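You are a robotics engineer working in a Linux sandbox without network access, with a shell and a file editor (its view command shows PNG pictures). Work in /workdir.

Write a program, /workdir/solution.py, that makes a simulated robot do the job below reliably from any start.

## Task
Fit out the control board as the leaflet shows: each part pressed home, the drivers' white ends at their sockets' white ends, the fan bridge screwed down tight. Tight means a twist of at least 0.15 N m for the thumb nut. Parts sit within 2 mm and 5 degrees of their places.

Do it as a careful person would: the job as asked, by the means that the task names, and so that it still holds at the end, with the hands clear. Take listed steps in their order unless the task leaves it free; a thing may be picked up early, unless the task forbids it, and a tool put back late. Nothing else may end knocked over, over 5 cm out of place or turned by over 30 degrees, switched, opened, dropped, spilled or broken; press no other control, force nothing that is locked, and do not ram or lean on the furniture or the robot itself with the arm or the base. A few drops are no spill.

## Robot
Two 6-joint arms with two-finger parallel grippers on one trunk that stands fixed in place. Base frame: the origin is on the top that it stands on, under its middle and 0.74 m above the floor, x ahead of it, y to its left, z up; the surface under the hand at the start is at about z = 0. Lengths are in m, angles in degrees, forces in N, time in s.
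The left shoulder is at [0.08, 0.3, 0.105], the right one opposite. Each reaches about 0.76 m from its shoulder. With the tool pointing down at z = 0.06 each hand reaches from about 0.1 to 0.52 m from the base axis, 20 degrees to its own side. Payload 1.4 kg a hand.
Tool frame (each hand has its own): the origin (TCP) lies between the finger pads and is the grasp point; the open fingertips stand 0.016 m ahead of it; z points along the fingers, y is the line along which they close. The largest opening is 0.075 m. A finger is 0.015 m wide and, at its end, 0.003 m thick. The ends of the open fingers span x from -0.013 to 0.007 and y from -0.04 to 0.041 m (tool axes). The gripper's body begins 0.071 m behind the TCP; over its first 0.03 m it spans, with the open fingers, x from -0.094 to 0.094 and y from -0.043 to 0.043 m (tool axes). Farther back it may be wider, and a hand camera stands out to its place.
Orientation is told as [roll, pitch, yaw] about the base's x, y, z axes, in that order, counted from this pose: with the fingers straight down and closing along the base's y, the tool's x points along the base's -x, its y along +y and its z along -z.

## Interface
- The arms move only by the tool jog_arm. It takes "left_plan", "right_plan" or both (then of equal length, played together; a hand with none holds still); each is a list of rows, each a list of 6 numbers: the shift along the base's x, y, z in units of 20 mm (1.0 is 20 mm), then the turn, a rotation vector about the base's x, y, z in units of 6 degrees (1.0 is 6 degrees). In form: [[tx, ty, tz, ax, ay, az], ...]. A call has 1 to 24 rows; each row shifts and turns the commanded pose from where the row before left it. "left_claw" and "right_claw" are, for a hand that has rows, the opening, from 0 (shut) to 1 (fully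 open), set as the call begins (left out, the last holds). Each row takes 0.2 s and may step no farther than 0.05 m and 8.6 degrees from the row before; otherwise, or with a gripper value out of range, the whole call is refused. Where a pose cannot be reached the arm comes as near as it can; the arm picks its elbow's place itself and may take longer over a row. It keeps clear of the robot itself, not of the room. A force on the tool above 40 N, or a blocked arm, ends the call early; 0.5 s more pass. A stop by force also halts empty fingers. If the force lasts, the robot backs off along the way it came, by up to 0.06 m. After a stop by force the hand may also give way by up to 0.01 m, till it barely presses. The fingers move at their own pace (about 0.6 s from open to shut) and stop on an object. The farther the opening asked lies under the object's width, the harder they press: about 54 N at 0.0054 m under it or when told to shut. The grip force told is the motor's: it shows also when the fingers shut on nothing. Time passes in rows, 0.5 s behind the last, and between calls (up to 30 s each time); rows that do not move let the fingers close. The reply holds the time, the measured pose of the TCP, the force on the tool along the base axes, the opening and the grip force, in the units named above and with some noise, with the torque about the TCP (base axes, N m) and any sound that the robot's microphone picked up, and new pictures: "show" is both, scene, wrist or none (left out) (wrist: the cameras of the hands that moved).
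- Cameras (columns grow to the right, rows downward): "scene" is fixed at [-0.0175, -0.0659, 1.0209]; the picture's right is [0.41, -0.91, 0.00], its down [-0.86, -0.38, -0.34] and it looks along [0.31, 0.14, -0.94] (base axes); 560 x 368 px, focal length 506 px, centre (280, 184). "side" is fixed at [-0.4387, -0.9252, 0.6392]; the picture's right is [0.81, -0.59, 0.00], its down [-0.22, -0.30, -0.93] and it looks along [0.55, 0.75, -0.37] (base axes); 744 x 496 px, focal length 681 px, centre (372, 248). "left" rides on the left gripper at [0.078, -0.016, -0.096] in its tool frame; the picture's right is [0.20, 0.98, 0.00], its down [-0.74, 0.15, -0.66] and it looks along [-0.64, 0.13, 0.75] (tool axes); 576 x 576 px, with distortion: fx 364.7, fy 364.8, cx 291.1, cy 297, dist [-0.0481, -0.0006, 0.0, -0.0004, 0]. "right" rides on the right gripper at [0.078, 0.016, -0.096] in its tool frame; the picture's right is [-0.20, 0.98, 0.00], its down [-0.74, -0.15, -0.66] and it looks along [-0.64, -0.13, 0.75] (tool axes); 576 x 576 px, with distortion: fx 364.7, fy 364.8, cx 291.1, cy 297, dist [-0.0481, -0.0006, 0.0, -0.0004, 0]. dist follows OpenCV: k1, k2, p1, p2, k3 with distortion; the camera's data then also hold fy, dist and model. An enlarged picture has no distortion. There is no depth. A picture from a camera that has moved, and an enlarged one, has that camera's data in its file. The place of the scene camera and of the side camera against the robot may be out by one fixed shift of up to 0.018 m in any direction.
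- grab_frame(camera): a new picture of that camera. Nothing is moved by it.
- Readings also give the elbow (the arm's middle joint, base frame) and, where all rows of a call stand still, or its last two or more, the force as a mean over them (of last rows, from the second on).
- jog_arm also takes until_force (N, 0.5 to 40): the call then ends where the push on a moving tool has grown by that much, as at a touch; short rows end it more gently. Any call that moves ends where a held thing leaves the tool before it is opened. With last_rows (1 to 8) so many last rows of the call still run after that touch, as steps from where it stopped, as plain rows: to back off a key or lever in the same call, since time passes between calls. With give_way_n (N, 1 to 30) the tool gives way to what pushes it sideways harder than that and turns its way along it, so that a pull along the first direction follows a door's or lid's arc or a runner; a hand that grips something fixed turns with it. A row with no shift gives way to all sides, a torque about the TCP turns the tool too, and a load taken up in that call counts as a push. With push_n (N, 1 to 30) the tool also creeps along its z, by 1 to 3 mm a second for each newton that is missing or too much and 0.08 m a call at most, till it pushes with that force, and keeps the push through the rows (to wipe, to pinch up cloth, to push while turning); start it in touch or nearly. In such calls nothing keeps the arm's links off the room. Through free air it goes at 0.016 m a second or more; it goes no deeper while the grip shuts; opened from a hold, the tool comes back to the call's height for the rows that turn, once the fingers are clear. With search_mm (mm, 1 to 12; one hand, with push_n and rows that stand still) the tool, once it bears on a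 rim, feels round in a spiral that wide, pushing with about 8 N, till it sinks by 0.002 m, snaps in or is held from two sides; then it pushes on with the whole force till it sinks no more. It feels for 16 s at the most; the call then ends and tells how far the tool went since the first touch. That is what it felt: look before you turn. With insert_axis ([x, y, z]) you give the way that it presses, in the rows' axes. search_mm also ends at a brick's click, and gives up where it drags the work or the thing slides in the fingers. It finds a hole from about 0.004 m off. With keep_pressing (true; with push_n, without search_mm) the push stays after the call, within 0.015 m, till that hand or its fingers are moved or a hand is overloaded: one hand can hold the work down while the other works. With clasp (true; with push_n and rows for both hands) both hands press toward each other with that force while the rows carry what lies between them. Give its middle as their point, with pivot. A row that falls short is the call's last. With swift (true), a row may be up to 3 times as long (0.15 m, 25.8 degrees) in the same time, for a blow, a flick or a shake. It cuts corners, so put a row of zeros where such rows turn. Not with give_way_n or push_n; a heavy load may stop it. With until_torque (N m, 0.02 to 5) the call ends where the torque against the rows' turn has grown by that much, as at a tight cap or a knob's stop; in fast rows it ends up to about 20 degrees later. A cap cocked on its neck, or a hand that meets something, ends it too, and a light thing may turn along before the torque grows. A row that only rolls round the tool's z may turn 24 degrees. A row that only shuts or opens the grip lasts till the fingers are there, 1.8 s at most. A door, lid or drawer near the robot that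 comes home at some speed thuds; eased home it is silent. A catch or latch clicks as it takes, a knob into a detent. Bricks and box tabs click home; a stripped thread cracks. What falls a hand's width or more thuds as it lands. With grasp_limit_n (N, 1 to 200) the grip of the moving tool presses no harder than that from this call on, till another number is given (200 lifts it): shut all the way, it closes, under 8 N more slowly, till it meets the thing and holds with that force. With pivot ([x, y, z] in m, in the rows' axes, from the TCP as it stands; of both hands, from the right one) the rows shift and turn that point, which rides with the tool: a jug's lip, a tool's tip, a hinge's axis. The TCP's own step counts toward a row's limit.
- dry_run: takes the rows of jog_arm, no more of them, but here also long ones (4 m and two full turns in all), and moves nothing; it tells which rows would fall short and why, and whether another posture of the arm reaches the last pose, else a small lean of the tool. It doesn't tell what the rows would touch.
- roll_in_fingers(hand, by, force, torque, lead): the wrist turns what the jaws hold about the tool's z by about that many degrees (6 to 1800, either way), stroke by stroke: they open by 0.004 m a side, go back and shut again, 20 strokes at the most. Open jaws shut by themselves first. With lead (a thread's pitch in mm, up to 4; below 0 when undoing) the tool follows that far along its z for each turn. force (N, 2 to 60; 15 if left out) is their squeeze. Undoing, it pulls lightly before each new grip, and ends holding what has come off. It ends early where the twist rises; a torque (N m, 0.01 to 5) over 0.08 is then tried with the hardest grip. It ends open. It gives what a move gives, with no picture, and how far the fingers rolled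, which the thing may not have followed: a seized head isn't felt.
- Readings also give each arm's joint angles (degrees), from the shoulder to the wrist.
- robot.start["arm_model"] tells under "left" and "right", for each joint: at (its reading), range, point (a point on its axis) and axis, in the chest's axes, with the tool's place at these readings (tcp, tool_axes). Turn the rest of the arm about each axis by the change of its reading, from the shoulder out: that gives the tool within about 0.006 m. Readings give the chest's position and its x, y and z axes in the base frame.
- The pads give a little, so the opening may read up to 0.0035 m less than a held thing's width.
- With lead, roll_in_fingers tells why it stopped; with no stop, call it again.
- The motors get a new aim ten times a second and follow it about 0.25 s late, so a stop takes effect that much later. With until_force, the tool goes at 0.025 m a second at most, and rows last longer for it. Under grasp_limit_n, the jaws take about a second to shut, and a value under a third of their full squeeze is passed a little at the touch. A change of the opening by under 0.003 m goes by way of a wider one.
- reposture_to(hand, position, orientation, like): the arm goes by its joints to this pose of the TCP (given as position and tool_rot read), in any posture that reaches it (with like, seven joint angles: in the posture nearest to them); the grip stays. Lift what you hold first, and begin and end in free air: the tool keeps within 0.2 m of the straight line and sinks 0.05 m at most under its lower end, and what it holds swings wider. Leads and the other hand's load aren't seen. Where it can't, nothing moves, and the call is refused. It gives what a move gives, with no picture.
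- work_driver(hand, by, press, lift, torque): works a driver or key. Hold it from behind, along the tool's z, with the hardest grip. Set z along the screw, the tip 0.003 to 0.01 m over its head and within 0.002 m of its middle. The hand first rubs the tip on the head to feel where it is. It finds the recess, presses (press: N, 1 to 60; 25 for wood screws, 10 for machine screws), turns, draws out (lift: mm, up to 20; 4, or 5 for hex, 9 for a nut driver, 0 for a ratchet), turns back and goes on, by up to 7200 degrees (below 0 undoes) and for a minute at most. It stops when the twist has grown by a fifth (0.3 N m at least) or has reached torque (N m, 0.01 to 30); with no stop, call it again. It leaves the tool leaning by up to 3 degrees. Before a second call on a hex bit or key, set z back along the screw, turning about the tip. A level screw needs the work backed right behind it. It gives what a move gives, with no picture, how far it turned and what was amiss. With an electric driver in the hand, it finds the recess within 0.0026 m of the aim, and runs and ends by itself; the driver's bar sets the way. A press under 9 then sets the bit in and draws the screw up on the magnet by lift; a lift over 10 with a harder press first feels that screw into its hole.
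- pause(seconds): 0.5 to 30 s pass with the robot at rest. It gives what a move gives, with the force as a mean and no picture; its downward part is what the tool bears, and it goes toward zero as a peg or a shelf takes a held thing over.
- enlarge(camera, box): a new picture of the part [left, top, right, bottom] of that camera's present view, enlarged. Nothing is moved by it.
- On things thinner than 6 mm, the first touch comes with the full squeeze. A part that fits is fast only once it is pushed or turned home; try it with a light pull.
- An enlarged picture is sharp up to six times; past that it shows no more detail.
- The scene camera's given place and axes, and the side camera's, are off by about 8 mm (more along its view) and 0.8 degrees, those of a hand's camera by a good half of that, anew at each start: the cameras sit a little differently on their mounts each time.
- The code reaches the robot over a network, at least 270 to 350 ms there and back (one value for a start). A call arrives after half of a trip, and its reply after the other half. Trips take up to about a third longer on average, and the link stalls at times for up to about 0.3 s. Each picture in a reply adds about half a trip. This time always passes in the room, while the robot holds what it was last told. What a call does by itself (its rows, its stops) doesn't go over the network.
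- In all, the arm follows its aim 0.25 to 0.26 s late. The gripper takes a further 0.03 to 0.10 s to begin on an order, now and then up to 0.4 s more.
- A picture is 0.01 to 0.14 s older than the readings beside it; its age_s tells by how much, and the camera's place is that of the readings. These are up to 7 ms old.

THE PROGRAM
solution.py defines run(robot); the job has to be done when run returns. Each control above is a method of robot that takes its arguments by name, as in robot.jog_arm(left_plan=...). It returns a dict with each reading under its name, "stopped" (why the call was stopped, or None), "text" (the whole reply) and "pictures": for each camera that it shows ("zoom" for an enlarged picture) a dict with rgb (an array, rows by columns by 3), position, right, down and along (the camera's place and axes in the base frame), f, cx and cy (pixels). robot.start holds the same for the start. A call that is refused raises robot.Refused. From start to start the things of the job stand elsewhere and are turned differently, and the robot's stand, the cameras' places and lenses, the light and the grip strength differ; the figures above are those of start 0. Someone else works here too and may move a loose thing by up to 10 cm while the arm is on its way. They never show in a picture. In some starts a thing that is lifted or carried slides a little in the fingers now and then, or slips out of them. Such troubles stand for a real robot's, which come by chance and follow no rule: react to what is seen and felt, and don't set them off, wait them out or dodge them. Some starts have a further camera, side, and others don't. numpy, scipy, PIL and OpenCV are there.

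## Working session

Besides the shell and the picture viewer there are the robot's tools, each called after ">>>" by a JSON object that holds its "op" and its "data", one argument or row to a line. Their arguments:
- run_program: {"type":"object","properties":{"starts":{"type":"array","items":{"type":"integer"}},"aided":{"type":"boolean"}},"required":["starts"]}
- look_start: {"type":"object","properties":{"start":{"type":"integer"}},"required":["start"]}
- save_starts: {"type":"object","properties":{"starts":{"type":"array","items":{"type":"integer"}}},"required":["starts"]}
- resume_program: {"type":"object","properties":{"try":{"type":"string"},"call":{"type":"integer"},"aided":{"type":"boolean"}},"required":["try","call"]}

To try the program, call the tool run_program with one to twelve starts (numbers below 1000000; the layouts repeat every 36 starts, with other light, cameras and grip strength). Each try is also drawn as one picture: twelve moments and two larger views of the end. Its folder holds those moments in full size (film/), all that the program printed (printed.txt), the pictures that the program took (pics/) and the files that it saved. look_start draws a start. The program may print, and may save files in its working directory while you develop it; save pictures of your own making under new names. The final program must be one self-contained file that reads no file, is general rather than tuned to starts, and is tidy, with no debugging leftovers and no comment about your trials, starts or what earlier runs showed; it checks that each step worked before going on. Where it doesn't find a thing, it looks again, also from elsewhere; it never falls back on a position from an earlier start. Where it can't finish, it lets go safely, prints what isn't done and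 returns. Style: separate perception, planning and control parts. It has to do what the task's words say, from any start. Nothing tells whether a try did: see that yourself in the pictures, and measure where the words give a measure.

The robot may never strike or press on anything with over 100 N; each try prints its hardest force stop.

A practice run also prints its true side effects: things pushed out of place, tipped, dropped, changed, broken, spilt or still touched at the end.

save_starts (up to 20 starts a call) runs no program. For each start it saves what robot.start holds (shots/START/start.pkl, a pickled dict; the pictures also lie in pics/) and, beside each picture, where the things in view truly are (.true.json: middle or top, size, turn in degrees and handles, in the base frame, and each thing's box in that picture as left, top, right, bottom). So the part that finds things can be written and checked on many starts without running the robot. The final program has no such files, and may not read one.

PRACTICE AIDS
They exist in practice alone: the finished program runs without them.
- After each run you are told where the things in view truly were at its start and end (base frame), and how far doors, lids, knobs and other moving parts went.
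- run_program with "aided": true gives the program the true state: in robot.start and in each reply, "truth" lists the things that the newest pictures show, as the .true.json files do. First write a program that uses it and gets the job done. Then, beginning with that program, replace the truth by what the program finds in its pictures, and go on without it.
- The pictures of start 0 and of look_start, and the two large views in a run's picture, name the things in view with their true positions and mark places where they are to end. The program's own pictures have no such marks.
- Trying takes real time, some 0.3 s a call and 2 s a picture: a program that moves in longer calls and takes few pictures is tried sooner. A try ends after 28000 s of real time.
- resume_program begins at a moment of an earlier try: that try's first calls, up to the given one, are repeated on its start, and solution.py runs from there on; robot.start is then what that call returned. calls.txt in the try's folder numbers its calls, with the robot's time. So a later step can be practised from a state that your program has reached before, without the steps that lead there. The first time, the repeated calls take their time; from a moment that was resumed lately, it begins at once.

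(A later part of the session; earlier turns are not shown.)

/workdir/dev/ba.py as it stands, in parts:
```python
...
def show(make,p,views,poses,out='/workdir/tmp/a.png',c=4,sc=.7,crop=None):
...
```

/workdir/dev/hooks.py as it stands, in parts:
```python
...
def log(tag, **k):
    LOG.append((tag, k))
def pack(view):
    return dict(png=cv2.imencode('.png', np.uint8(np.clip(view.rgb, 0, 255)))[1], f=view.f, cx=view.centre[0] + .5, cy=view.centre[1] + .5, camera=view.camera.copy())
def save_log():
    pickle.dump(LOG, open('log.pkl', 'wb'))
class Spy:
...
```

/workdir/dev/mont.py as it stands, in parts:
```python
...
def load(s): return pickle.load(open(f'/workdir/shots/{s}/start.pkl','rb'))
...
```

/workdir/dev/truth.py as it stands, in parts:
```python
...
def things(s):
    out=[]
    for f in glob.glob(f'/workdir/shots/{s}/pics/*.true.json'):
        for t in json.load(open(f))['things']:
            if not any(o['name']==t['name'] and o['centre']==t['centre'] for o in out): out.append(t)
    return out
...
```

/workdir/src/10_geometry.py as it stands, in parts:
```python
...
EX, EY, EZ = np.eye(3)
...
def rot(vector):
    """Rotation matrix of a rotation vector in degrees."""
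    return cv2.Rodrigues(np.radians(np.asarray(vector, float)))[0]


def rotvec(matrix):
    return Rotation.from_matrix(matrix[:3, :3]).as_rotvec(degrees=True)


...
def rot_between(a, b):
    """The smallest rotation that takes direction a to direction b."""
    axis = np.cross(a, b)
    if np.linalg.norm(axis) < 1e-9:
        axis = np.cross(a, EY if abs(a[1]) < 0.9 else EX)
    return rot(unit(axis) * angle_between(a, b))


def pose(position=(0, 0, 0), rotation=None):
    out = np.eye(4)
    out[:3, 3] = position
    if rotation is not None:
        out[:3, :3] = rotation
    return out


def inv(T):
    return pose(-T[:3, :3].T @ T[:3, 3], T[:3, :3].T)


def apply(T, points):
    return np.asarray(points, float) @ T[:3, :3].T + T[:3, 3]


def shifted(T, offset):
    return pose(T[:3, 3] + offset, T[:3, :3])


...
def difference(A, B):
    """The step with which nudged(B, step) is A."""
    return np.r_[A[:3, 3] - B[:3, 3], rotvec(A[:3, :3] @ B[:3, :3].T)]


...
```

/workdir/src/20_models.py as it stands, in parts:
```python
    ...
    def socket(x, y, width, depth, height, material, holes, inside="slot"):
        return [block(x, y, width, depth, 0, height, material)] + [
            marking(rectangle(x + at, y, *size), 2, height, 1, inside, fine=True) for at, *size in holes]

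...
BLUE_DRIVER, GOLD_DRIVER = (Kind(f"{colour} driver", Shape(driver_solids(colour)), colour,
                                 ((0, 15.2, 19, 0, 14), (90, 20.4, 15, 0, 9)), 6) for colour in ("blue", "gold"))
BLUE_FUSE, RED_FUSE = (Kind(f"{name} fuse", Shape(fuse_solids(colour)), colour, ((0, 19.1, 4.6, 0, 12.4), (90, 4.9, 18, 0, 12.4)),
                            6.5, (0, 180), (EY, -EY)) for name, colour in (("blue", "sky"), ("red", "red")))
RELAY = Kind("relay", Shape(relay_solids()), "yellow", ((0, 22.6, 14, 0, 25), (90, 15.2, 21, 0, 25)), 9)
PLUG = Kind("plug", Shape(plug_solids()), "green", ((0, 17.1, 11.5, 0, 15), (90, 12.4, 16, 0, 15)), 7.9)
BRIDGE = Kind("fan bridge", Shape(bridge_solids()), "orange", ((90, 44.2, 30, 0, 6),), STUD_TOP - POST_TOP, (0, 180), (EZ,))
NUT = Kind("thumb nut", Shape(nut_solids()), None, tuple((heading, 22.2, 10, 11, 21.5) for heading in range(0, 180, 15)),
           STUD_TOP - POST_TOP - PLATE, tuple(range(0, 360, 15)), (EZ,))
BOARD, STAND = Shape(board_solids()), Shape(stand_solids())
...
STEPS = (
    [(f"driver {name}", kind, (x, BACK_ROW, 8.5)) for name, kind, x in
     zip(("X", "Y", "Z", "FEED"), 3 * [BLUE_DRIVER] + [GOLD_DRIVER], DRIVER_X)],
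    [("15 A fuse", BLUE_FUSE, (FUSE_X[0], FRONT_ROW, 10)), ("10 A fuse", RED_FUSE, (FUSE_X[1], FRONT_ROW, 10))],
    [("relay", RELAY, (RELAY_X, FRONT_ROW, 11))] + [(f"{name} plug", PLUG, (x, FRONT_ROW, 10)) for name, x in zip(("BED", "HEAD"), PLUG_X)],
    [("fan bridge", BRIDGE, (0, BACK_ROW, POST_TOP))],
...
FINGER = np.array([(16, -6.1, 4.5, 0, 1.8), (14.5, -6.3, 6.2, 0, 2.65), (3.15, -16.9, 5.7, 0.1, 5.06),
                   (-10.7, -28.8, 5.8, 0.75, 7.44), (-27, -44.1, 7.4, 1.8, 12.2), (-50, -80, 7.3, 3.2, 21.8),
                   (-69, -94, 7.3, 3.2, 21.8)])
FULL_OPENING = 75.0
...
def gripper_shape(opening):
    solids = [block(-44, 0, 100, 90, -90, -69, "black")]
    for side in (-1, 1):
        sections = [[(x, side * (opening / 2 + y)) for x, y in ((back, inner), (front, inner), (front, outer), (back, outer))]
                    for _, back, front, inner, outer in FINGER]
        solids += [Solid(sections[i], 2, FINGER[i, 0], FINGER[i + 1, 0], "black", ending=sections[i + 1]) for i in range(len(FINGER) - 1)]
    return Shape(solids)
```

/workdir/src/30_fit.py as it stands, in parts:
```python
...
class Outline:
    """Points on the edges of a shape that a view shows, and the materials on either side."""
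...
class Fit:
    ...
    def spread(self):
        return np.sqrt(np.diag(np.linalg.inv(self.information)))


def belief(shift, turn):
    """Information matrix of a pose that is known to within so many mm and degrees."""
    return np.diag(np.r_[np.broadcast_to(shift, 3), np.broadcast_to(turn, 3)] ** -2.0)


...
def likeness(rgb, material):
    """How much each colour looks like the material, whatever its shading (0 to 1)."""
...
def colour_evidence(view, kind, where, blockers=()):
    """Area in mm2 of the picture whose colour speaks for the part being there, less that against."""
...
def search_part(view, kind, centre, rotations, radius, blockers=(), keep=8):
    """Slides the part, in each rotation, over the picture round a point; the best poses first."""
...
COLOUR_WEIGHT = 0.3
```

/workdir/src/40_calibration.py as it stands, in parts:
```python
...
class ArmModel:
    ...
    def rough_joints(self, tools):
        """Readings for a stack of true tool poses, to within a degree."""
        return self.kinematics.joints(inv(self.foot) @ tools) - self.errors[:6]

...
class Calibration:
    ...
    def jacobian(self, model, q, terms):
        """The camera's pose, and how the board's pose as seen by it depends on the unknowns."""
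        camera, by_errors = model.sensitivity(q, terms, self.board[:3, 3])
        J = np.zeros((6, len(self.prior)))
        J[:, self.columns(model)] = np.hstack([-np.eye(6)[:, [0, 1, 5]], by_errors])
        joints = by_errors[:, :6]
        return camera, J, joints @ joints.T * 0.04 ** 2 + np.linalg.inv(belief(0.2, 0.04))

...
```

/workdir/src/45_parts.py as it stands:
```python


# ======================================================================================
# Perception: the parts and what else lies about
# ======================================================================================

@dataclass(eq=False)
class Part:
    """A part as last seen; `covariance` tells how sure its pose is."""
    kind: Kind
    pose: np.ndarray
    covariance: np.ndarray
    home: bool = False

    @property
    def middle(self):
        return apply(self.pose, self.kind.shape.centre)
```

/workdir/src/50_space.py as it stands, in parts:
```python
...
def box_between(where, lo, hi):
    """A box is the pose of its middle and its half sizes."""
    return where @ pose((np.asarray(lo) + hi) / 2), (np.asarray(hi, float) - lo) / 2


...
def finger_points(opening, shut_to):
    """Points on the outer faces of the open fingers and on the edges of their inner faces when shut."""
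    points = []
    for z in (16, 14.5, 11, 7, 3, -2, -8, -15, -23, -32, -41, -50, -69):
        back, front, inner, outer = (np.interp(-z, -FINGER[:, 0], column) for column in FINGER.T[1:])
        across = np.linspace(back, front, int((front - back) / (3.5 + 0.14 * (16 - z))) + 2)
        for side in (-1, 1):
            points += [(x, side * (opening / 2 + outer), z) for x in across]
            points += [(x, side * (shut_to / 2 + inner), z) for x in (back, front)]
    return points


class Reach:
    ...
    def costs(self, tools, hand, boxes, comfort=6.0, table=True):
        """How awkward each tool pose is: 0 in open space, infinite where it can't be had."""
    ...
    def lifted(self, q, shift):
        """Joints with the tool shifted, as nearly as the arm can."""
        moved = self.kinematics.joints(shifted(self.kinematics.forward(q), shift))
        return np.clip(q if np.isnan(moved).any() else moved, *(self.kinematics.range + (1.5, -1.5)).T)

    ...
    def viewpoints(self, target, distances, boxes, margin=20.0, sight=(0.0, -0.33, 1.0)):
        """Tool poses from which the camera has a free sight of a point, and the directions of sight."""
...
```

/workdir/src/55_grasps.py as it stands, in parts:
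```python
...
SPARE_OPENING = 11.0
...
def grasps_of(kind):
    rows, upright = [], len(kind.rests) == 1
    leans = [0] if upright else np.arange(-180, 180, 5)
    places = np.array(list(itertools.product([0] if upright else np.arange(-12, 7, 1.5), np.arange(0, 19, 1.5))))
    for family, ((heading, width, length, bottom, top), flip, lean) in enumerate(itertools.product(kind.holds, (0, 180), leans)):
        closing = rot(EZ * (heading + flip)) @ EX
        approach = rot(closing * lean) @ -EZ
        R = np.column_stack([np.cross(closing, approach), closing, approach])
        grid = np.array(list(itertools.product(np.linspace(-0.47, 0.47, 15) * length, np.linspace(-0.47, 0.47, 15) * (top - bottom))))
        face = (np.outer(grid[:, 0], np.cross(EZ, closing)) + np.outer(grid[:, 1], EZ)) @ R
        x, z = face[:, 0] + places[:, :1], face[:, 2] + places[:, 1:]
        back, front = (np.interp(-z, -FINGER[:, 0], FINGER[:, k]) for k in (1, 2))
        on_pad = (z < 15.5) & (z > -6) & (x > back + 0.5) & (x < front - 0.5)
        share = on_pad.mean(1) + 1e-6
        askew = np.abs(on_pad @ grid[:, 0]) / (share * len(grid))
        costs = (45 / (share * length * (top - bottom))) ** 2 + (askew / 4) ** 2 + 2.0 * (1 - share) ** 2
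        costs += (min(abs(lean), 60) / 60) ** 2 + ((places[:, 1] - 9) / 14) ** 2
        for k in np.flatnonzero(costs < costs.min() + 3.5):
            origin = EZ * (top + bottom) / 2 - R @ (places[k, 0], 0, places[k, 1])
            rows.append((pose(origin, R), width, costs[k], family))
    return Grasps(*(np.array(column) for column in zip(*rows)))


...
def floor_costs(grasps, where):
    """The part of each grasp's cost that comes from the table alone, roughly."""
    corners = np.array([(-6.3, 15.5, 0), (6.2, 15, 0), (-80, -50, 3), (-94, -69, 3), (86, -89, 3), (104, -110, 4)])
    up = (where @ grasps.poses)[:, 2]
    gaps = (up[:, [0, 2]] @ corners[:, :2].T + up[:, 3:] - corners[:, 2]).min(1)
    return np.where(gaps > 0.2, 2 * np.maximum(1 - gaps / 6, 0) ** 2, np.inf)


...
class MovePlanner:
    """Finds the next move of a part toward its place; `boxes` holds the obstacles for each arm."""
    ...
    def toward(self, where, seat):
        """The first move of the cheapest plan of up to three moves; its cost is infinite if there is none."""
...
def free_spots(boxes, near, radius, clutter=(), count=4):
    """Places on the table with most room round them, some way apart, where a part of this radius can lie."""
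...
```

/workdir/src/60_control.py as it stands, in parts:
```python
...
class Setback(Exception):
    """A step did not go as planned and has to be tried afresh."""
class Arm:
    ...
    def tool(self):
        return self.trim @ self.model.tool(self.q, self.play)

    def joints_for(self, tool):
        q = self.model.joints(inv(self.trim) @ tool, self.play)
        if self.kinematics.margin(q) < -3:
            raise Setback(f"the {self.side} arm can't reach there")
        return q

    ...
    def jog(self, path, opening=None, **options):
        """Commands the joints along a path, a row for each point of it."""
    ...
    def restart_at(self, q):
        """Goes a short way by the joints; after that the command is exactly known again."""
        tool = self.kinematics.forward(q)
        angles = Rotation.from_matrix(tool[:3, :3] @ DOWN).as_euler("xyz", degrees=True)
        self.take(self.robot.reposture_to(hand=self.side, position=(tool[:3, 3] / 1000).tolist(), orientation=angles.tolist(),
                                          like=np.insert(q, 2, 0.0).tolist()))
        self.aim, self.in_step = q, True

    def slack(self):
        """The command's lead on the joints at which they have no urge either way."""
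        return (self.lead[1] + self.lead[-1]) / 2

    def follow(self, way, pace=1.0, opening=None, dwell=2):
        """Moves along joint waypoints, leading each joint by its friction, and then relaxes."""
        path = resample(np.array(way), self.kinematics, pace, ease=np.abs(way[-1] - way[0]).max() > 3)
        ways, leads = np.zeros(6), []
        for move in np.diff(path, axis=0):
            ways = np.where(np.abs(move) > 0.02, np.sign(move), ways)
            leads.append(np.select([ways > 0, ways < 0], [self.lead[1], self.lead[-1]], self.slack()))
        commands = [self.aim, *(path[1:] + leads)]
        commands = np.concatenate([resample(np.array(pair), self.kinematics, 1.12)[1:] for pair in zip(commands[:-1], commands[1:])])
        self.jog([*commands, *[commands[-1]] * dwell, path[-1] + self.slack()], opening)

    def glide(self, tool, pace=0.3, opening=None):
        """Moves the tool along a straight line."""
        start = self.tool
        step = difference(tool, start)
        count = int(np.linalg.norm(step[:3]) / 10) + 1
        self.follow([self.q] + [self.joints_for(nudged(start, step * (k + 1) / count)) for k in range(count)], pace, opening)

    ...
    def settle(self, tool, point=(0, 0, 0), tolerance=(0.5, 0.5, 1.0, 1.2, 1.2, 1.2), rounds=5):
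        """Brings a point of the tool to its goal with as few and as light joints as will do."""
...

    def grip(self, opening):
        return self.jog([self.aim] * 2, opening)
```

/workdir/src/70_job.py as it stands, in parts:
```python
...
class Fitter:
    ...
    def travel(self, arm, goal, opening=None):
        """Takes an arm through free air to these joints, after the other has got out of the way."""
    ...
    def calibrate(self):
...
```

```bash
cd /workdir; python3 - <<'E'
s=open('src/20_models.py').read()
s=s.replace("(-50, -80, 7.3, 3.2, 21.8),\n                   (-69, -94, 7.3, 3.2, 21.8)])","(-47, -76, 7.3, 3.0, 20.5),\n                   (-52, -94, 7.3, 3.2, 21.8), (-69, -94, 7.3, 3.2, 21.8)])")
open('src/20_models.py','w').write(s)
s=open('src/50_space.py').read()
s=s.replace("-41, -50, -69)","-41, -52, -69)")
open('src/50_space.py','w').write(s)
s=open('src/55_grasps.py').read()
s=s.replace("(-80, -50, 3), (-94, -69, 3)","(-94, -52, 3), (-94, -90, 4)").replace("np.arange(-12, 7, 1.5), np.arange(0, 19, 1.5)","np.arange(-12, 7, 2.0), np.arange(0, 19, 1.0 if upright else 1.5)").replace("costs < costs.min() + 3.5","costs < costs.min() + 2.8")
open('src/55_grasps.py','w').write(s)
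s=open('src/60_control.py').read()
s=s.replace('''    def grip(self, opening):''','''    def raised(self, tool, height):
        """The pose from which the shoulder alone brings the tool down by this height to the one given."""
        q = self.joints_for(tool)
        q[1] += height / self.kinematics.jacobian(q, tool[:3, 3])[2, 1]
        return self.trim @ self.model.tool(q, self.play)

    def lower(self, height, dwell=2):
        """Lowers the tool by the shoulder alone; the other joints stay where their friction holds them."""
        step = -np.eye(6)[1] * height / self.kinematics.jacobian(self.q, self.tool[:3, 3])[2, 1]
        return self.follow([self.q, self.q + step], 0.1, dwell=dwell)

    def grip(self, opening):''')
s=s.replace("        self.jog([*commands,","        return self.jog([*commands,")
open('src/60_control.py','w').write(s)
E
cat >> src/45_parts.py <<'E'


def loosened(covariance, shift, turn):
    return covariance + np.linalg.inv(belief(shift, turn))


def rotations_of(kind):
    ups = kind.rests if len(kind.rests) == 1 else (EZ, -EZ, EX, -EX, EY, -EY)
    span = kind.turns[1] if len(kind.turns) > 1 else 360
    step = min(15, 260 / kind.shape.reach)
    return [rot(EZ * heading) @ rot_between(up, EZ) for up in ups
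            for heading in np.arange(0, span if up[2] else 360, step)]


def fit_in_views(views, kind, start, reach=2.5):
    """Fits a part in several views (view, blockers) in turn; the part, and the evidence for it."""
    where, covariance, evidence, support = start, np.linalg.inv(belief(8, 8)), 0.0, []
    for view, blockers in views:
        fit = fit_shape(view, kind.shape, where, np.linalg.inv(covariance), reach * max(1, kind.shape.reach / 35), blockers)
        where, covariance = fit.pose, loosened(np.linalg.inv(fit.information), 0.8, 0.5)
        evidence += fit.evidence + COLOUR_WEIGHT * colour_evidence(view, kind, where, blockers)
        support.append(fit.support)
    return Part(kind, where, covariance), evidence, min(support)


def identify(views, kinds, centre, radius=12.0):
    """The likeliest part round a point, with the evidence for it and the share of its edges that show."""
    found = []
    for kind in kinds:
        for first in range(len(views)):
            ordered = views[first:] + views[:first]
            view, blockers = ordered[0]
            found += [fit_in_views(ordered, kind, start)
                      for start in search_part(view, kind, centre, rotations_of(kind), radius, blockers, keep=6)]
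    return sorted(found, key=lambda option: -option[1])
E
cat >> src/70_job.py <<'E'

    def blockers(self, arm, part, near):
        others = [(p.kind.shape, p.pose) for p in self.parts if p is not part and np.linalg.norm(p.middle - near) < 130]
        return arm.blockers() + others

    def close_views(self, arm, centre, size, part=None, count=2):
        """Enlarged views of a spot from near by, each from another side."""
        boxes = self.boxes(arm, [part]) + [box_between(pose(centre * (1, 1, 0)), (-size, -size, 0), (size, size, centre[2] + 20))]
        tools, sights = arm.reach.viewpoints(centre, (170, 200, 235) if size < 40 else (220, 260), boxes, 12)
        joints, views = arm.model.rough_joints(tools), []
        cost = (np.degrees(np.arccos(-sights[:, 2])) / 12 - 2.7) ** 2
        for _ in range(count if len(tools) else 0):
            k = np.argmin(cost + np.abs(joints - arm.q).max(1) / 40)
            self.travel(arm, joints[k], FULL_OPENING)
            views.append((arm.view(centre, size + 16), self.blockers(arm, part, centre)))
            cost = cost + 12 * np.maximum(sights @ sights[k] - 0.55, 0)
        return views

    def planner(self, part):
        boxes = [self.boxes(arm, [part]) for arm in self.arms]
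        spots = free_spots(boxes[0], part.middle, part.kind.shape.reach)
        return MovePlanner([arm.reach for arm in self.arms], part.kind, boxes, spots)

    def refit(self, arm, part):
        """Brings a part's pose up to date from where the arm stands."""
        view = arm.view(part.middle, part.kind.shape.reach + 8)
        prior = np.linalg.inv(loosened(part.covariance, 1.0, 0.7))
        fit = fit_shape(view, part.kind.shape, part.pose, prior, 3.5, self.blockers(arm, part, part.middle))
        print("  refit", np.round(difference(fit.pose, part.pose), 1), round(fit.support, 2), "low %.1f" % apply(fit.pose, part.kind.shape.corners)[:, 2].min())
        if fit.support < 0.45:
            raise Setback(f"the {part.kind.name} is no longer where it was")
        part.pose, part.covariance = fit.pose, np.linalg.inv(fit.information)

    def pick(self, arm, part, grasp, width):
        opening = width + SPARE_OPENING
        tips = apply(part.pose @ grasp, [(-6, 0, 16), (6, 0, 16)])[:, 2].min()
        height = apply(part.pose, part.kind.shape.corners)[:, 2].max() - tips + 16
        self.travel(arm, arm.joints_for(shifted(part.pose @ grasp, EZ * height)), opening)
        self.refit(arm, part)
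        goal = part.pose @ grasp
        arm.glide(shifted(goal, EZ * (height - 10)))
        arm.settle(shifted(goal, EZ * (height - 10)), tolerance=(1.5, 1.5, 3, 1.5, 1.5, 1.5), rounds=2)
        ready = arm.raised(goal, 3.0)
        arm.glide(ready, 0.15)
        arm.settle(ready, tolerance=(0.7, 0.7, 1.5, 1.2, 1.2, 1.5), rounds=3)
        for _ in range(2):
            above = arm.tool[2, 3] - goal[2, 3]
            if above > 0.5:
                arm.lower(above)
        print("  at grasp", np.round(difference(arm.tool, goal), 1), arm.force)
        arm.grip(0.0)
        print("  gap %.1f of %.1f" % (arm.gap, width), np.round(difference(arm.tool, goal), 1))
        if not width - 4.5 < arm.gap < width + 2:
            raise Setback(f"the {part.kind.name} was not gripped")
        arm.load = (part, inv(arm.tool) @ part.pose)
        arm.glide(shifted(arm.tool, EZ * 32))
        self.measure_load(arm, arm.view(apply(arm.tool @ arm.load[1], part.kind.shape.centre), part.kind.shape.reach + 5), True)

    def measure_load(self, arm, view, fresh=False):
        part, held = arm.load
        view.camera, camera = arm.model.mount, view.camera
        prior = belief((1.5, 2, 1.0), (1.5, 4, 3)) if fresh else belief((0.5, 0.2, 0.5), (0.5, 1.5, 0.5))
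        fit = fit_shape(view, part.kind.shape, held, prior, 3.0, [(gripper_shape(round(arm.gap)), np.eye(4))])
        view.camera = camera
        print("  in hand", np.round(difference(fit.pose, held), 2), round(fit.support, 2), "y %.2f" % apply(fit.pose, EZ * 6)[1], fit.spread())
        arm.load = (part, fit.pose)

    def register(self, arm, point, radius):
        """Trims the arm's pose by a view of the board round a point, and measures the load in the same view."""
        view = arm.view(point, radius)
        blockers = self.blockers(arm, arm.load and arm.load[0], point)
        if arm.load:
            self.measure_load(arm, view)
            blockers.append((arm.load[0].kind.shape, arm.tool @ arm.load[1]))
        fit = fit_shape(view, BOARD, self.board, belief(1.5, 0.3), 3.0, blockers)
        print("  board", np.round(apply(fit.pose @ inv(self.board), point) - point, 2), np.round(rotvec(fit.pose @ inv(self.board)), 2), round(fit.support, 2), fit.points)
        if fit.support > 0.5:
            arm.trim = self.board @ inv(fit.pose) @ arm.trim

    def line_up(self, arm, seat):
        """Brings the load's pins just over their socket."""
        part = arm.load[0]
        entry = shifted(seat, EZ * part.kind.pins)
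        self.travel(arm, arm.joints_for(shifted(entry @ inv(arm.load[1]), EZ * 16)))
        radius = part.kind.shape.reach + 22
        self.register(arm, entry[:3, 3], radius)
        for attempt in range(4):
            goal = arm.raised(entry @ inv(arm.load[1]), 3.0)
            tip = apply(arm.load[1], -EZ * part.kind.pins * (part.kind not in (BRIDGE, NUT)))
            if attempt == 0:
                arm.glide(shifted(goal, EZ * 2), 0.15)
            elif arm.settle(goal, tip, (0.4, 0.4, 1.5, 1.5, 1.5, 1.5), 0):
                break
            arm.settle(goal, tip, (0.3, 0.3, 1.2, 1.2, 1.2, 1.0))
            self.register(arm, entry[:3, 3], radius)
        print("  lined up", attempt, np.round(difference(arm.tool @ pose(tip), goal @ pose(tip)), 2))
E
cat >> dev/hooks.py <<'E'
_out = open('debug.txt', 'w', buffering=1)
_print = print
def print(*a, **k): _print(*a, file=_out)
_fit_shape = fit_shape
SHOTS = [0]
def overlay(view, shape, where, blockers, name):
    im = np.clip(view.rgb[..., ::-1], 0, 255).astype(np.uint8).copy()
    for p in Outline(view, shape, where, 5, blockers).pixels: im[int(round(p[1])), int(round(p[0]))] = (255, 0, 255)
    SHOTS[0] += 1; cv2.imwrite('o%03d_%s.jpg' % (SHOTS[0], name), im); return SHOTS[0]
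def fit_shape(view, shape, start, prior, reach=1.5, blockers=(), **k):
    fit = _fit_shape(view, shape, start, prior, reach, blockers, **k)
    caller = sys._getframe(1).f_code.co_name
    if caller in ('refit', 'measure_load', 'register', 'fit_load', 'verify'):
        n = overlay(view, shape, fit.pose, blockers, caller)
        log('fit', n=n, caller=caller, view=pack(view), start=start, prior=prior, pose=fit.pose, support=fit.support, blockers=[(NAMES.get(id(s), s), w) for s, w in blockers], shape=NAMES.get(id(shape)))
    return fit
KINDS_ALL = [BLUE_DRIVER, GOLD_DRIVER, BLUE_FUSE, RED_FUSE, RELAY, PLUG, BRIDGE, NUT]
NAMES = {id(k.shape): k.name for k in KINDS_ALL}; NAMES[id(BOARD)] = 'board'
for _g in range(-2, 80): NAMES[id(gripper_shape(_g))] = _g
TRUE_KINDS = {'stepper driver': [BLUE_DRIVER, GOLD_DRIVER], 'blade fuse': [BLUE_FUSE, RED_FUSE], 'plug-in relay': [RELAY], 'terminal plug': [PLUG], 'fan bridge': [BRIDGE], 'thumb nut': [NUT]}
def start_number():
    return int(os.getcwd().split('start')[-1].split('_')[0])
def true_things():
    sys.path.insert(0, '/workdir/dev'); from truth import things
    return things(start_number() % 36)
def truth_world(F):
    F.fixtures = [box_between(pose((480, 0, 0), rot(EY * 25)), (0, -230, 0), (100, 230, 300))]
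    for t in true_things():
        c = np.array(t['centre']) * 1000; h = np.array(t['size']) * 500
        if t['name'] in TRUE_KINDS:
            k = TRUE_KINDS[t['name']][0]; R = rot(EZ * t['yaw']) @ rot(EX * t['tilt'])
            p = Part(k, pose(c - R @ k.shape.centre, R), np.eye(6)); p.truth = t; F.parts.append(p)
        else: F.fixtures.append((pose(c, rot(EZ * t['yaw'])), h))
def inspect_true(F, p):
    arm = F.arms[int(p.middle[1] < 0)]
    views = F.close_views(arm, p.middle, p.kind.shape.reach, p)
    kinds = [k for k in TRUE_KINDS[p.truth['name']] if k.colour is None or likeness(views[0][0].rgb[150:426, 150:426], k.colour).sum() > 2500]
    found = identify(views, kinds, p.middle)
    log('inspect', views=[pack(v) for v, b in views], truth=p.truth)
    if not found: print('none', p.truth); return False
    q, ev, sup = found[0]
    print('inspect', q.kind.name, 'ev', np.round([f[1] for f in found[:5]]), 'sup %.2f' % sup, 'off', q.middle - p.middle, 'up', q.pose[2, :3], 'low %.1f' % apply(q.pose, q.kind.shape.corners)[:, 2].min())
    p.kind, p.pose, p.covariance = q.kind, q.pose, q.covariance
    return True
E
cat > dev/e2.py <<'E'
import traceback
def run(robot):
    spy = Spy(robot); F = Fitter(spy)
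    try:
        F.calibrate(); truth_world(F)
        free = [(n, k, F.board @ pose(p)) for step in STEPS for n, k, p in step]; done = collections.Counter()
        for p in sorted(F.parts, key=lambda p: list(TRUE_KINDS).index(p.truth['name'])):
            if p.kind in (BRIDGE, NUT) or done[p.truth['name']] >= 2 or (p.truth['tilt'] != 0 and p.truth['name'] != 'blade fuse'): continue
            try:
                if not inspect_true(F, p): continue
                place = [f for f in free if f[1] is p.kind][0]; seat = place[2]
                P = F.planner(p); P.spots = []; m = P.toward(p.pose, seat)
                if not np.isfinite(m.cost): print('no direct'); continue
                arm = F.arms[m.arm]; G = grasps_of(p.kind); g = G.poses[m.grasp]
                print('==', place[0], arm.side, 'cost %.1f' % m.cost, 'lean', np.degrees(np.arcsin((p.pose @ g)[2, 0])).round(), np.degrees(np.arcsin((m.target @ g)[2, 0])).round(), 'origin', inv(g)[:3, 3])
                F.pick(arm, p, g, G.widths[m.grasp]); F.line_up(arm, m.target)
                state = lambda tag: print('  ', tag, 'part-seat', difference(arm.tool @ arm.load[1], m.target), 'F', arm.force, 'lead', arm.aim - arm.q, 'gap %.1f' % arm.gap)
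                state('over')
                arm.lower((arm.tool @ arm.load[1])[2, 3] - m.target[2, 3] + 1.5); state('lowered')
                Kp = np.array([80, 80, 80, 40, 10, 10.])
                for force in (5, 10, 15, 20, 27):
                    J = np.degrees(arm.kinematics.jacobian(arm.q, (arm.tool @ arm.load[1])[:3, 3])[2]) / 1000
                    goal = arm.q + arm.slack() + np.degrees(-force * J / Kp)
                    arm.jog(np.r_[np.linspace(arm.aim, goal, 3)[1:], [goal] * 2]); state('push %d' % force)
                arm.jog(np.linspace(arm.aim, arm.q + arm.slack(), 4)); state('relaxed')
                F.register(arm, m.target[:3, 3], 40); state('seen')
                arm.grip(G.widths[m.grasp] + 6); arm.load = None
                p.pose = m.target; p.covariance = np.linalg.inv(belief(1.5, 2)); free.remove(place); done[p.truth['name']] += 1
                arm.glide(shifted(arm.tool, EZ * 35))
                F.register(arm, m.target[:3, 3], 45); F.refit(arm, p); print('   final', difference(p.pose, m.target))
            except Setback as e:
                print('SETBACK', e)
                for arm in F.arms:
                    if arm.load or not arm.in_step or arm.tool[2, 3] < 60:
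                        try: arm.grip(40)
                        except Setback: pass
                        arm.load = None; arm.restart_at(arm.reach.lifted(arm.q, EZ * 45))
        print('end', spy.n, spy.clock, time.time() - spy.t0)
    except Exception:
        print(traceback.format_exc())
    finally:
        save_log()
import collections
E
dev/build.sh dev/hooks.py dev/e2.py
```

```text
1749 solution.py
```

>>> {"op": "run_program", "data": {
  "starts": [0,1,7,2]
}}

```text
start 0: the program ran to its end; ended at 608 s after 285 calls; force stops 0; side effects: none; picture: runs/012_start0/film.png
truly, at the start (base frame, m): fan bridge middle [0.453, 0.127, 0.008], turned 101.0 degrees; stepper driver middle [0.291, 0.238, 0.017], turned 28.0 degrees; stepper driver middle [0.267, 0.121, 0.012], turned -52.0 degrees; stepper driver middle [0.182, 0.246, 0.012], turned 24.0 degrees; stepper driver middle [0.338, 0.126, 0.012], turned -175.0 degrees; terminal plug middle [0.501, -0.259, 0.012], turned 7.0 degrees; terminal plug middle [0.445, -0.151, 0.012], turned -171.0 degrees; blade fuse middle [0.474, -0.299, 0.002], turned -112.0 degrees; blade fuse middle [0.459, -0.068, 0.002], turned 24.0 degrees; plug-in relay middle [0.376, -0.153, 0.017], turned -44.0 degrees; thumb nut middle [0.123, -0.168, 0.011], turned 16.0 degrees; thumb nut middle [0.465, -0.009, 0.011], turned 38.0 degrees; parts stand middle [0.29, -0.23, 0.008], turned -90.0 degrees; antistatic pad middle [0.286, 0.222, 0.003], turned -87.0 degrees; magnifying glass middle [0.57, 0.33, 0.009], turned 176.0 degrees; turntable platter middle [0.408, 0.465, 0.018], turned 20.0 degrees
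truly, at the end (base frame, m): fan bridge middle [0.453, 0.127, 0.008], turned 101.0 degrees; stepper driver middle [0.291, 0.238, 0.017], turned 28.0 degrees; stepper driver middle [0.377, 0.03, 0.03], turned -91.0 degrees; stepper driver middle [0.378, 0.0, 0.034], turned -90.0 degrees; stepper driver middle [0.338, 0.126, 0.012], turned -175.0 degrees; terminal plug middle [0.319, 0.053, 0.029], turned -90.0 degrees; terminal plug middle [0.319, 0.021, 0.029], turned -90.0 degrees; blade fuse middle [0.474, -0.299, 0.002], turned -112.0 degrees; blade fuse middle [0.459, -0.068, 0.002], turned 24.0 degrees; plug-in relay middle [0.319, -0.081, 0.035], turned -89.0 degrees; thumb nut middle [0.123, -0.168, 0.011], turned 16.0 degrees; thumb nut middle [0.465, -0.009, 0.011], turned 38.0 degrees; planet gear middle [0.258, 0.401, 0.007], turned -24.0 degrees; planet gear middle [0.276, 0.476, 0.007], turned -46.0 degrees; planet gear middle [0.258, 0.551, 0.007], turned -68.0 degrees; antistatic pad middle [0.286, 0.222, 0.003], turned -87.0 degrees

start 1: the program ran to its end; ended at 501 s after 230 calls; force stops 0; side effects: none; picture: runs/012_start1/film.png
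truly, at the start (base frame, m): fan bridge middle [0.417, 0.223, 0.008], turned -91.0 degrees; stepper driver middle [0.363, 0.326, 0.012], turned -123.0 degrees; stepper driver middle [0.165, 0.182, 0.017], turned -71.0 degrees; stepper driver middle [0.236, 0.225, 0.017], turned -33.0 degrees; stepper driver middle [0.337, 0.165, 0.012], turned -98.0 degrees; terminal plug middle [0.407, -0.206, 0.012], turned -2.0 degrees; terminal plug middle [0.252, -0.122, 0.012], turned 5.0 degrees; blade fuse middle [0.378, -0.15, 0.002], turned -152.0 degrees; blade fuse middle [0.379, -0.266, 0.002], turned 146.0 degrees; plug-in relay middle [0.25, -0.032, 0.017], turned -152.0 degrees; thumb nut middle [0.279, 0.089, 0.011], turned -145.0 degrees; thumb nut middle [0.371, -0.337, 0.011], turned -145.0 degrees; parts stand middle [0.29, -0.23, 0.008], turned -90.0 degrees; magnifying glass middle [0.57, 0.33, 0.009], turned 176.0 degrees; turntable platter middle [0.408, 0.465, 0.018], turned 20.0 degrees; scrap tray middle [0.275, -0.42, 0.014], turned -90.0 degrees
truly, at the end (base frame, m): fan bridge middle [0.417, 0.223, 0.008], turned -91.0 degrees; stepper driver middle [0.377, 0.03, 0.029], turned -89.0 degrees; stepper driver middle [0.377, 0.0, 0.029], turned -89.0 degrees; stepper driver middle [0.236, 0.225, 0.017], turned -33.0 degrees; stepper driver middle [0.337, 0.165, 0.012], turned -98.0 degrees; terminal plug middle [0.407, -0.206, 0.012], turned -2.0 degrees; terminal plug middle [0.319, 0.053, 0.029], turned -91.0 degrees; blade fuse middle [0.378, -0.15, 0.002], turned -152.0 degrees; blade fuse middle [0.379, -0.266, 0.002], turned 146.0 degrees; plug-in relay middle [0.319, -0.081, 0.035], turned -90.0 degrees; thumb nut middle [0.279, 0.089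, 0.011], turned -145.0 degrees; thumb nut middle [0.371, -0.337, 0.011], turned -145.0 degrees; planet gear middle [0.258, 0.401, 0.007], turned -24.0 degrees; planet gear middle [0.276, 0.476, 0.007], turned -46.0 degrees; planet gear middle [0.258, 0.551, 0.007], turned -68.0 degrees; antistatic pad middle [0.218, 0.221, 0.003], turned -104.0 degrees

start 7: the program ran to its end; ended at 518 s after 225 calls; force stops 0; side effects: none; picture: runs/012_start7/film.png
truly, at the start (base frame, m): fan bridge middle [0.432, 0.255, 0.008], turned -89.0 degrees; stepper driver middle [0.467, 0.123, 0.012], turned 61.0 degrees; stepper driver middle [0.211, -0.054, 0.012], turned -152.0 degrees; stepper driver middle [0.219, 0.202, 0.017], turned -78.0 degrees; stepper driver middle [0.354, 0.127, 0.012], turned -54.0 degrees; terminal plug middle [0.284, -0.192, 0.012], turned -109.0 degrees; terminal plug middle [0.409, -0.139, 0.012], turned -150.0 degrees; blade fuse middle [0.471, -0.048, 0.002], turned -85.0 degrees; blade fuse middle [0.434, 0.077, 0.002], turned 44.0 degrees; plug-in relay middle [0.192, -0.126, 0.008], turned 180.0 degrees; thumb nut middle [0.467, 0.003, 0.011], turned -120.0 degrees; thumb nut middle [0.441, -0.263, 0.011], turned 16.0 degrees; magnifying glass middle [0.57, 0.33, 0.009], turned 176.0 degrees; turntable platter middle [0.408, 0.465, 0.018], turned 20.0 degrees; planet gear middle [0.258, 0.401, 0.007], turned -24.0 degrees; antistatic pad middle [0.235, 0.227, 0.003], turned -74.0 degrees
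truly, at the end (base frame, m): fan bridge middle [0.432, 0.255, 0.008], turned -89.0 degrees; stepper driver middle [0.467, 0.123, 0.012], turned 61.0 degrees; stepper driver middle [0.377, 0.03, 0.029], turned -89.0 degrees; stepper driver middle [0.377, 0.0, 0.029], turned -91.0 degrees; stepper driver middle [0.354, 0.127, 0.012], turned -54.0 degrees; terminal plug middle [0.319, 0.053, 0.029], turned -90.0 degrees; terminal plug middle [0.319, 0.021, 0.029], turned -89.0 degrees; blade fuse middle [0.471, -0.048, 0.002], turned -85.0 degrees; blade fuse middle [0.463, 0.035, 0.002], turned 44.0 degrees; plug-in relay middle [0.192, -0.126, 0.008], turned 180.0 degrees; thumb nut middle [0.467, 0.003, 0.011], turned -120.0 degrees; thumb nut middle [0.441, -0.263, 0.011], turned 16.0 degrees; planet gear middle [0.258, 0.401, 0.007], turned -24.0 degrees; planet gear middle [0.276, 0.476, 0.007], turned -46.0 degrees; turntable platter middle [0.408, 0.465, 0.018], turned 20.0 degrees; antistatic pad middle [0.235, 0.227, 0.003], turned -74.0 degrees

start 2: the program ran to its end; ended at 411 s after 166 calls; force stops 1, the hardest at 40 N; side effects: none; picture: runs/012_start2/film.png
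truly, at the start (base frame, m): fan bridge middle [0.407, 0.245, 0.008], turned -91.0 degrees; stepper driver middle [0.308, 0.214, 0.017], turned 20.0 degrees; stepper driver middle [0.194, 0.064, 0.012], turned 119.0 degrees; stepper driver middle [0.097, 0.167, 0.012], turned 101.0 degrees; stepper driver middle [0.345, 0.193, 0.017], turned -66.0 degrees; terminal plug middle [0.213, 0.003, 0.012], turned -8.0 degrees; terminal plug middle [0.426, -0.195, 0.012], turned 45.0 degrees; blade fuse middle [0.222, -0.097, 0.002], turned -54.0 degrees; blade fuse middle [0.246, 0.062, 0.002], turned -14.0 degrees; plug-in relay middle [0.143, -0.214, 0.017], turned 30.0 degrees; thumb nut middle [0.428, -0.281, 0.011], turned 135.0 degrees; thumb nut middle [0.408, -0.123, 0.011], turned 88.0 degrees; antistatic pad middle [0.31, 0.234, 0.003], turned -93.0 degrees; parts stand middle [0.29, -0.23, 0.008], turned -90.0 degrees; magnifying glass middle [0.57, 0.33, 0.009], turned 176.0 degrees; turntable platter middle [0.408, 0.465, 0.018], turned 20.0 degrees
truly, at the end (base frame, m): fan bridge middle [0.407, 0.245, 0.008], turned -91.0 degrees; stepper driver middle [0.33, 0.262, 0.017], turned 9.0 degrees; stepper driver middle [0.192, 0.061, 0.012], turned 120.0 degrees; stepper driver middle [0.097, 0.167, 0.012], turned 101.0 degrees; stepper driver middle [0.377, -0.06, 0.029], turned -89.0 degrees; terminal plug middle [0.319, 0.053, 0.029], turned -91.0 degrees; terminal plug middle [0.426, -0.195, 0.012], turned 45.0 degrees; blade fuse middle [0.222, -0.097, 0.002], turned -54.0 degrees; blade fuse middle [0.246, 0.062, 0.002], turned -14.0 degrees; plug-in relay middle [0.143, -0.214, 0.017], turned 30.0 degrees; thumb nut middle [0.428, -0.281,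 0.011], turned 135.0 degrees; thumb nut middle [0.408, -0.123, 0.011], turned 88.0 degrees; parts stand middle [0.29, -0.23, 0.008], turned -90.0 degrees; planet gear middle [0.258, 0.401, 0.007], turned -24.0 degrees; turntable platter middle [0.408, 0.465, 0.018], turned 20.0 degrees; scrap tray middle [0.275, -0.42, 0.014], turned -90.0 degrees
```

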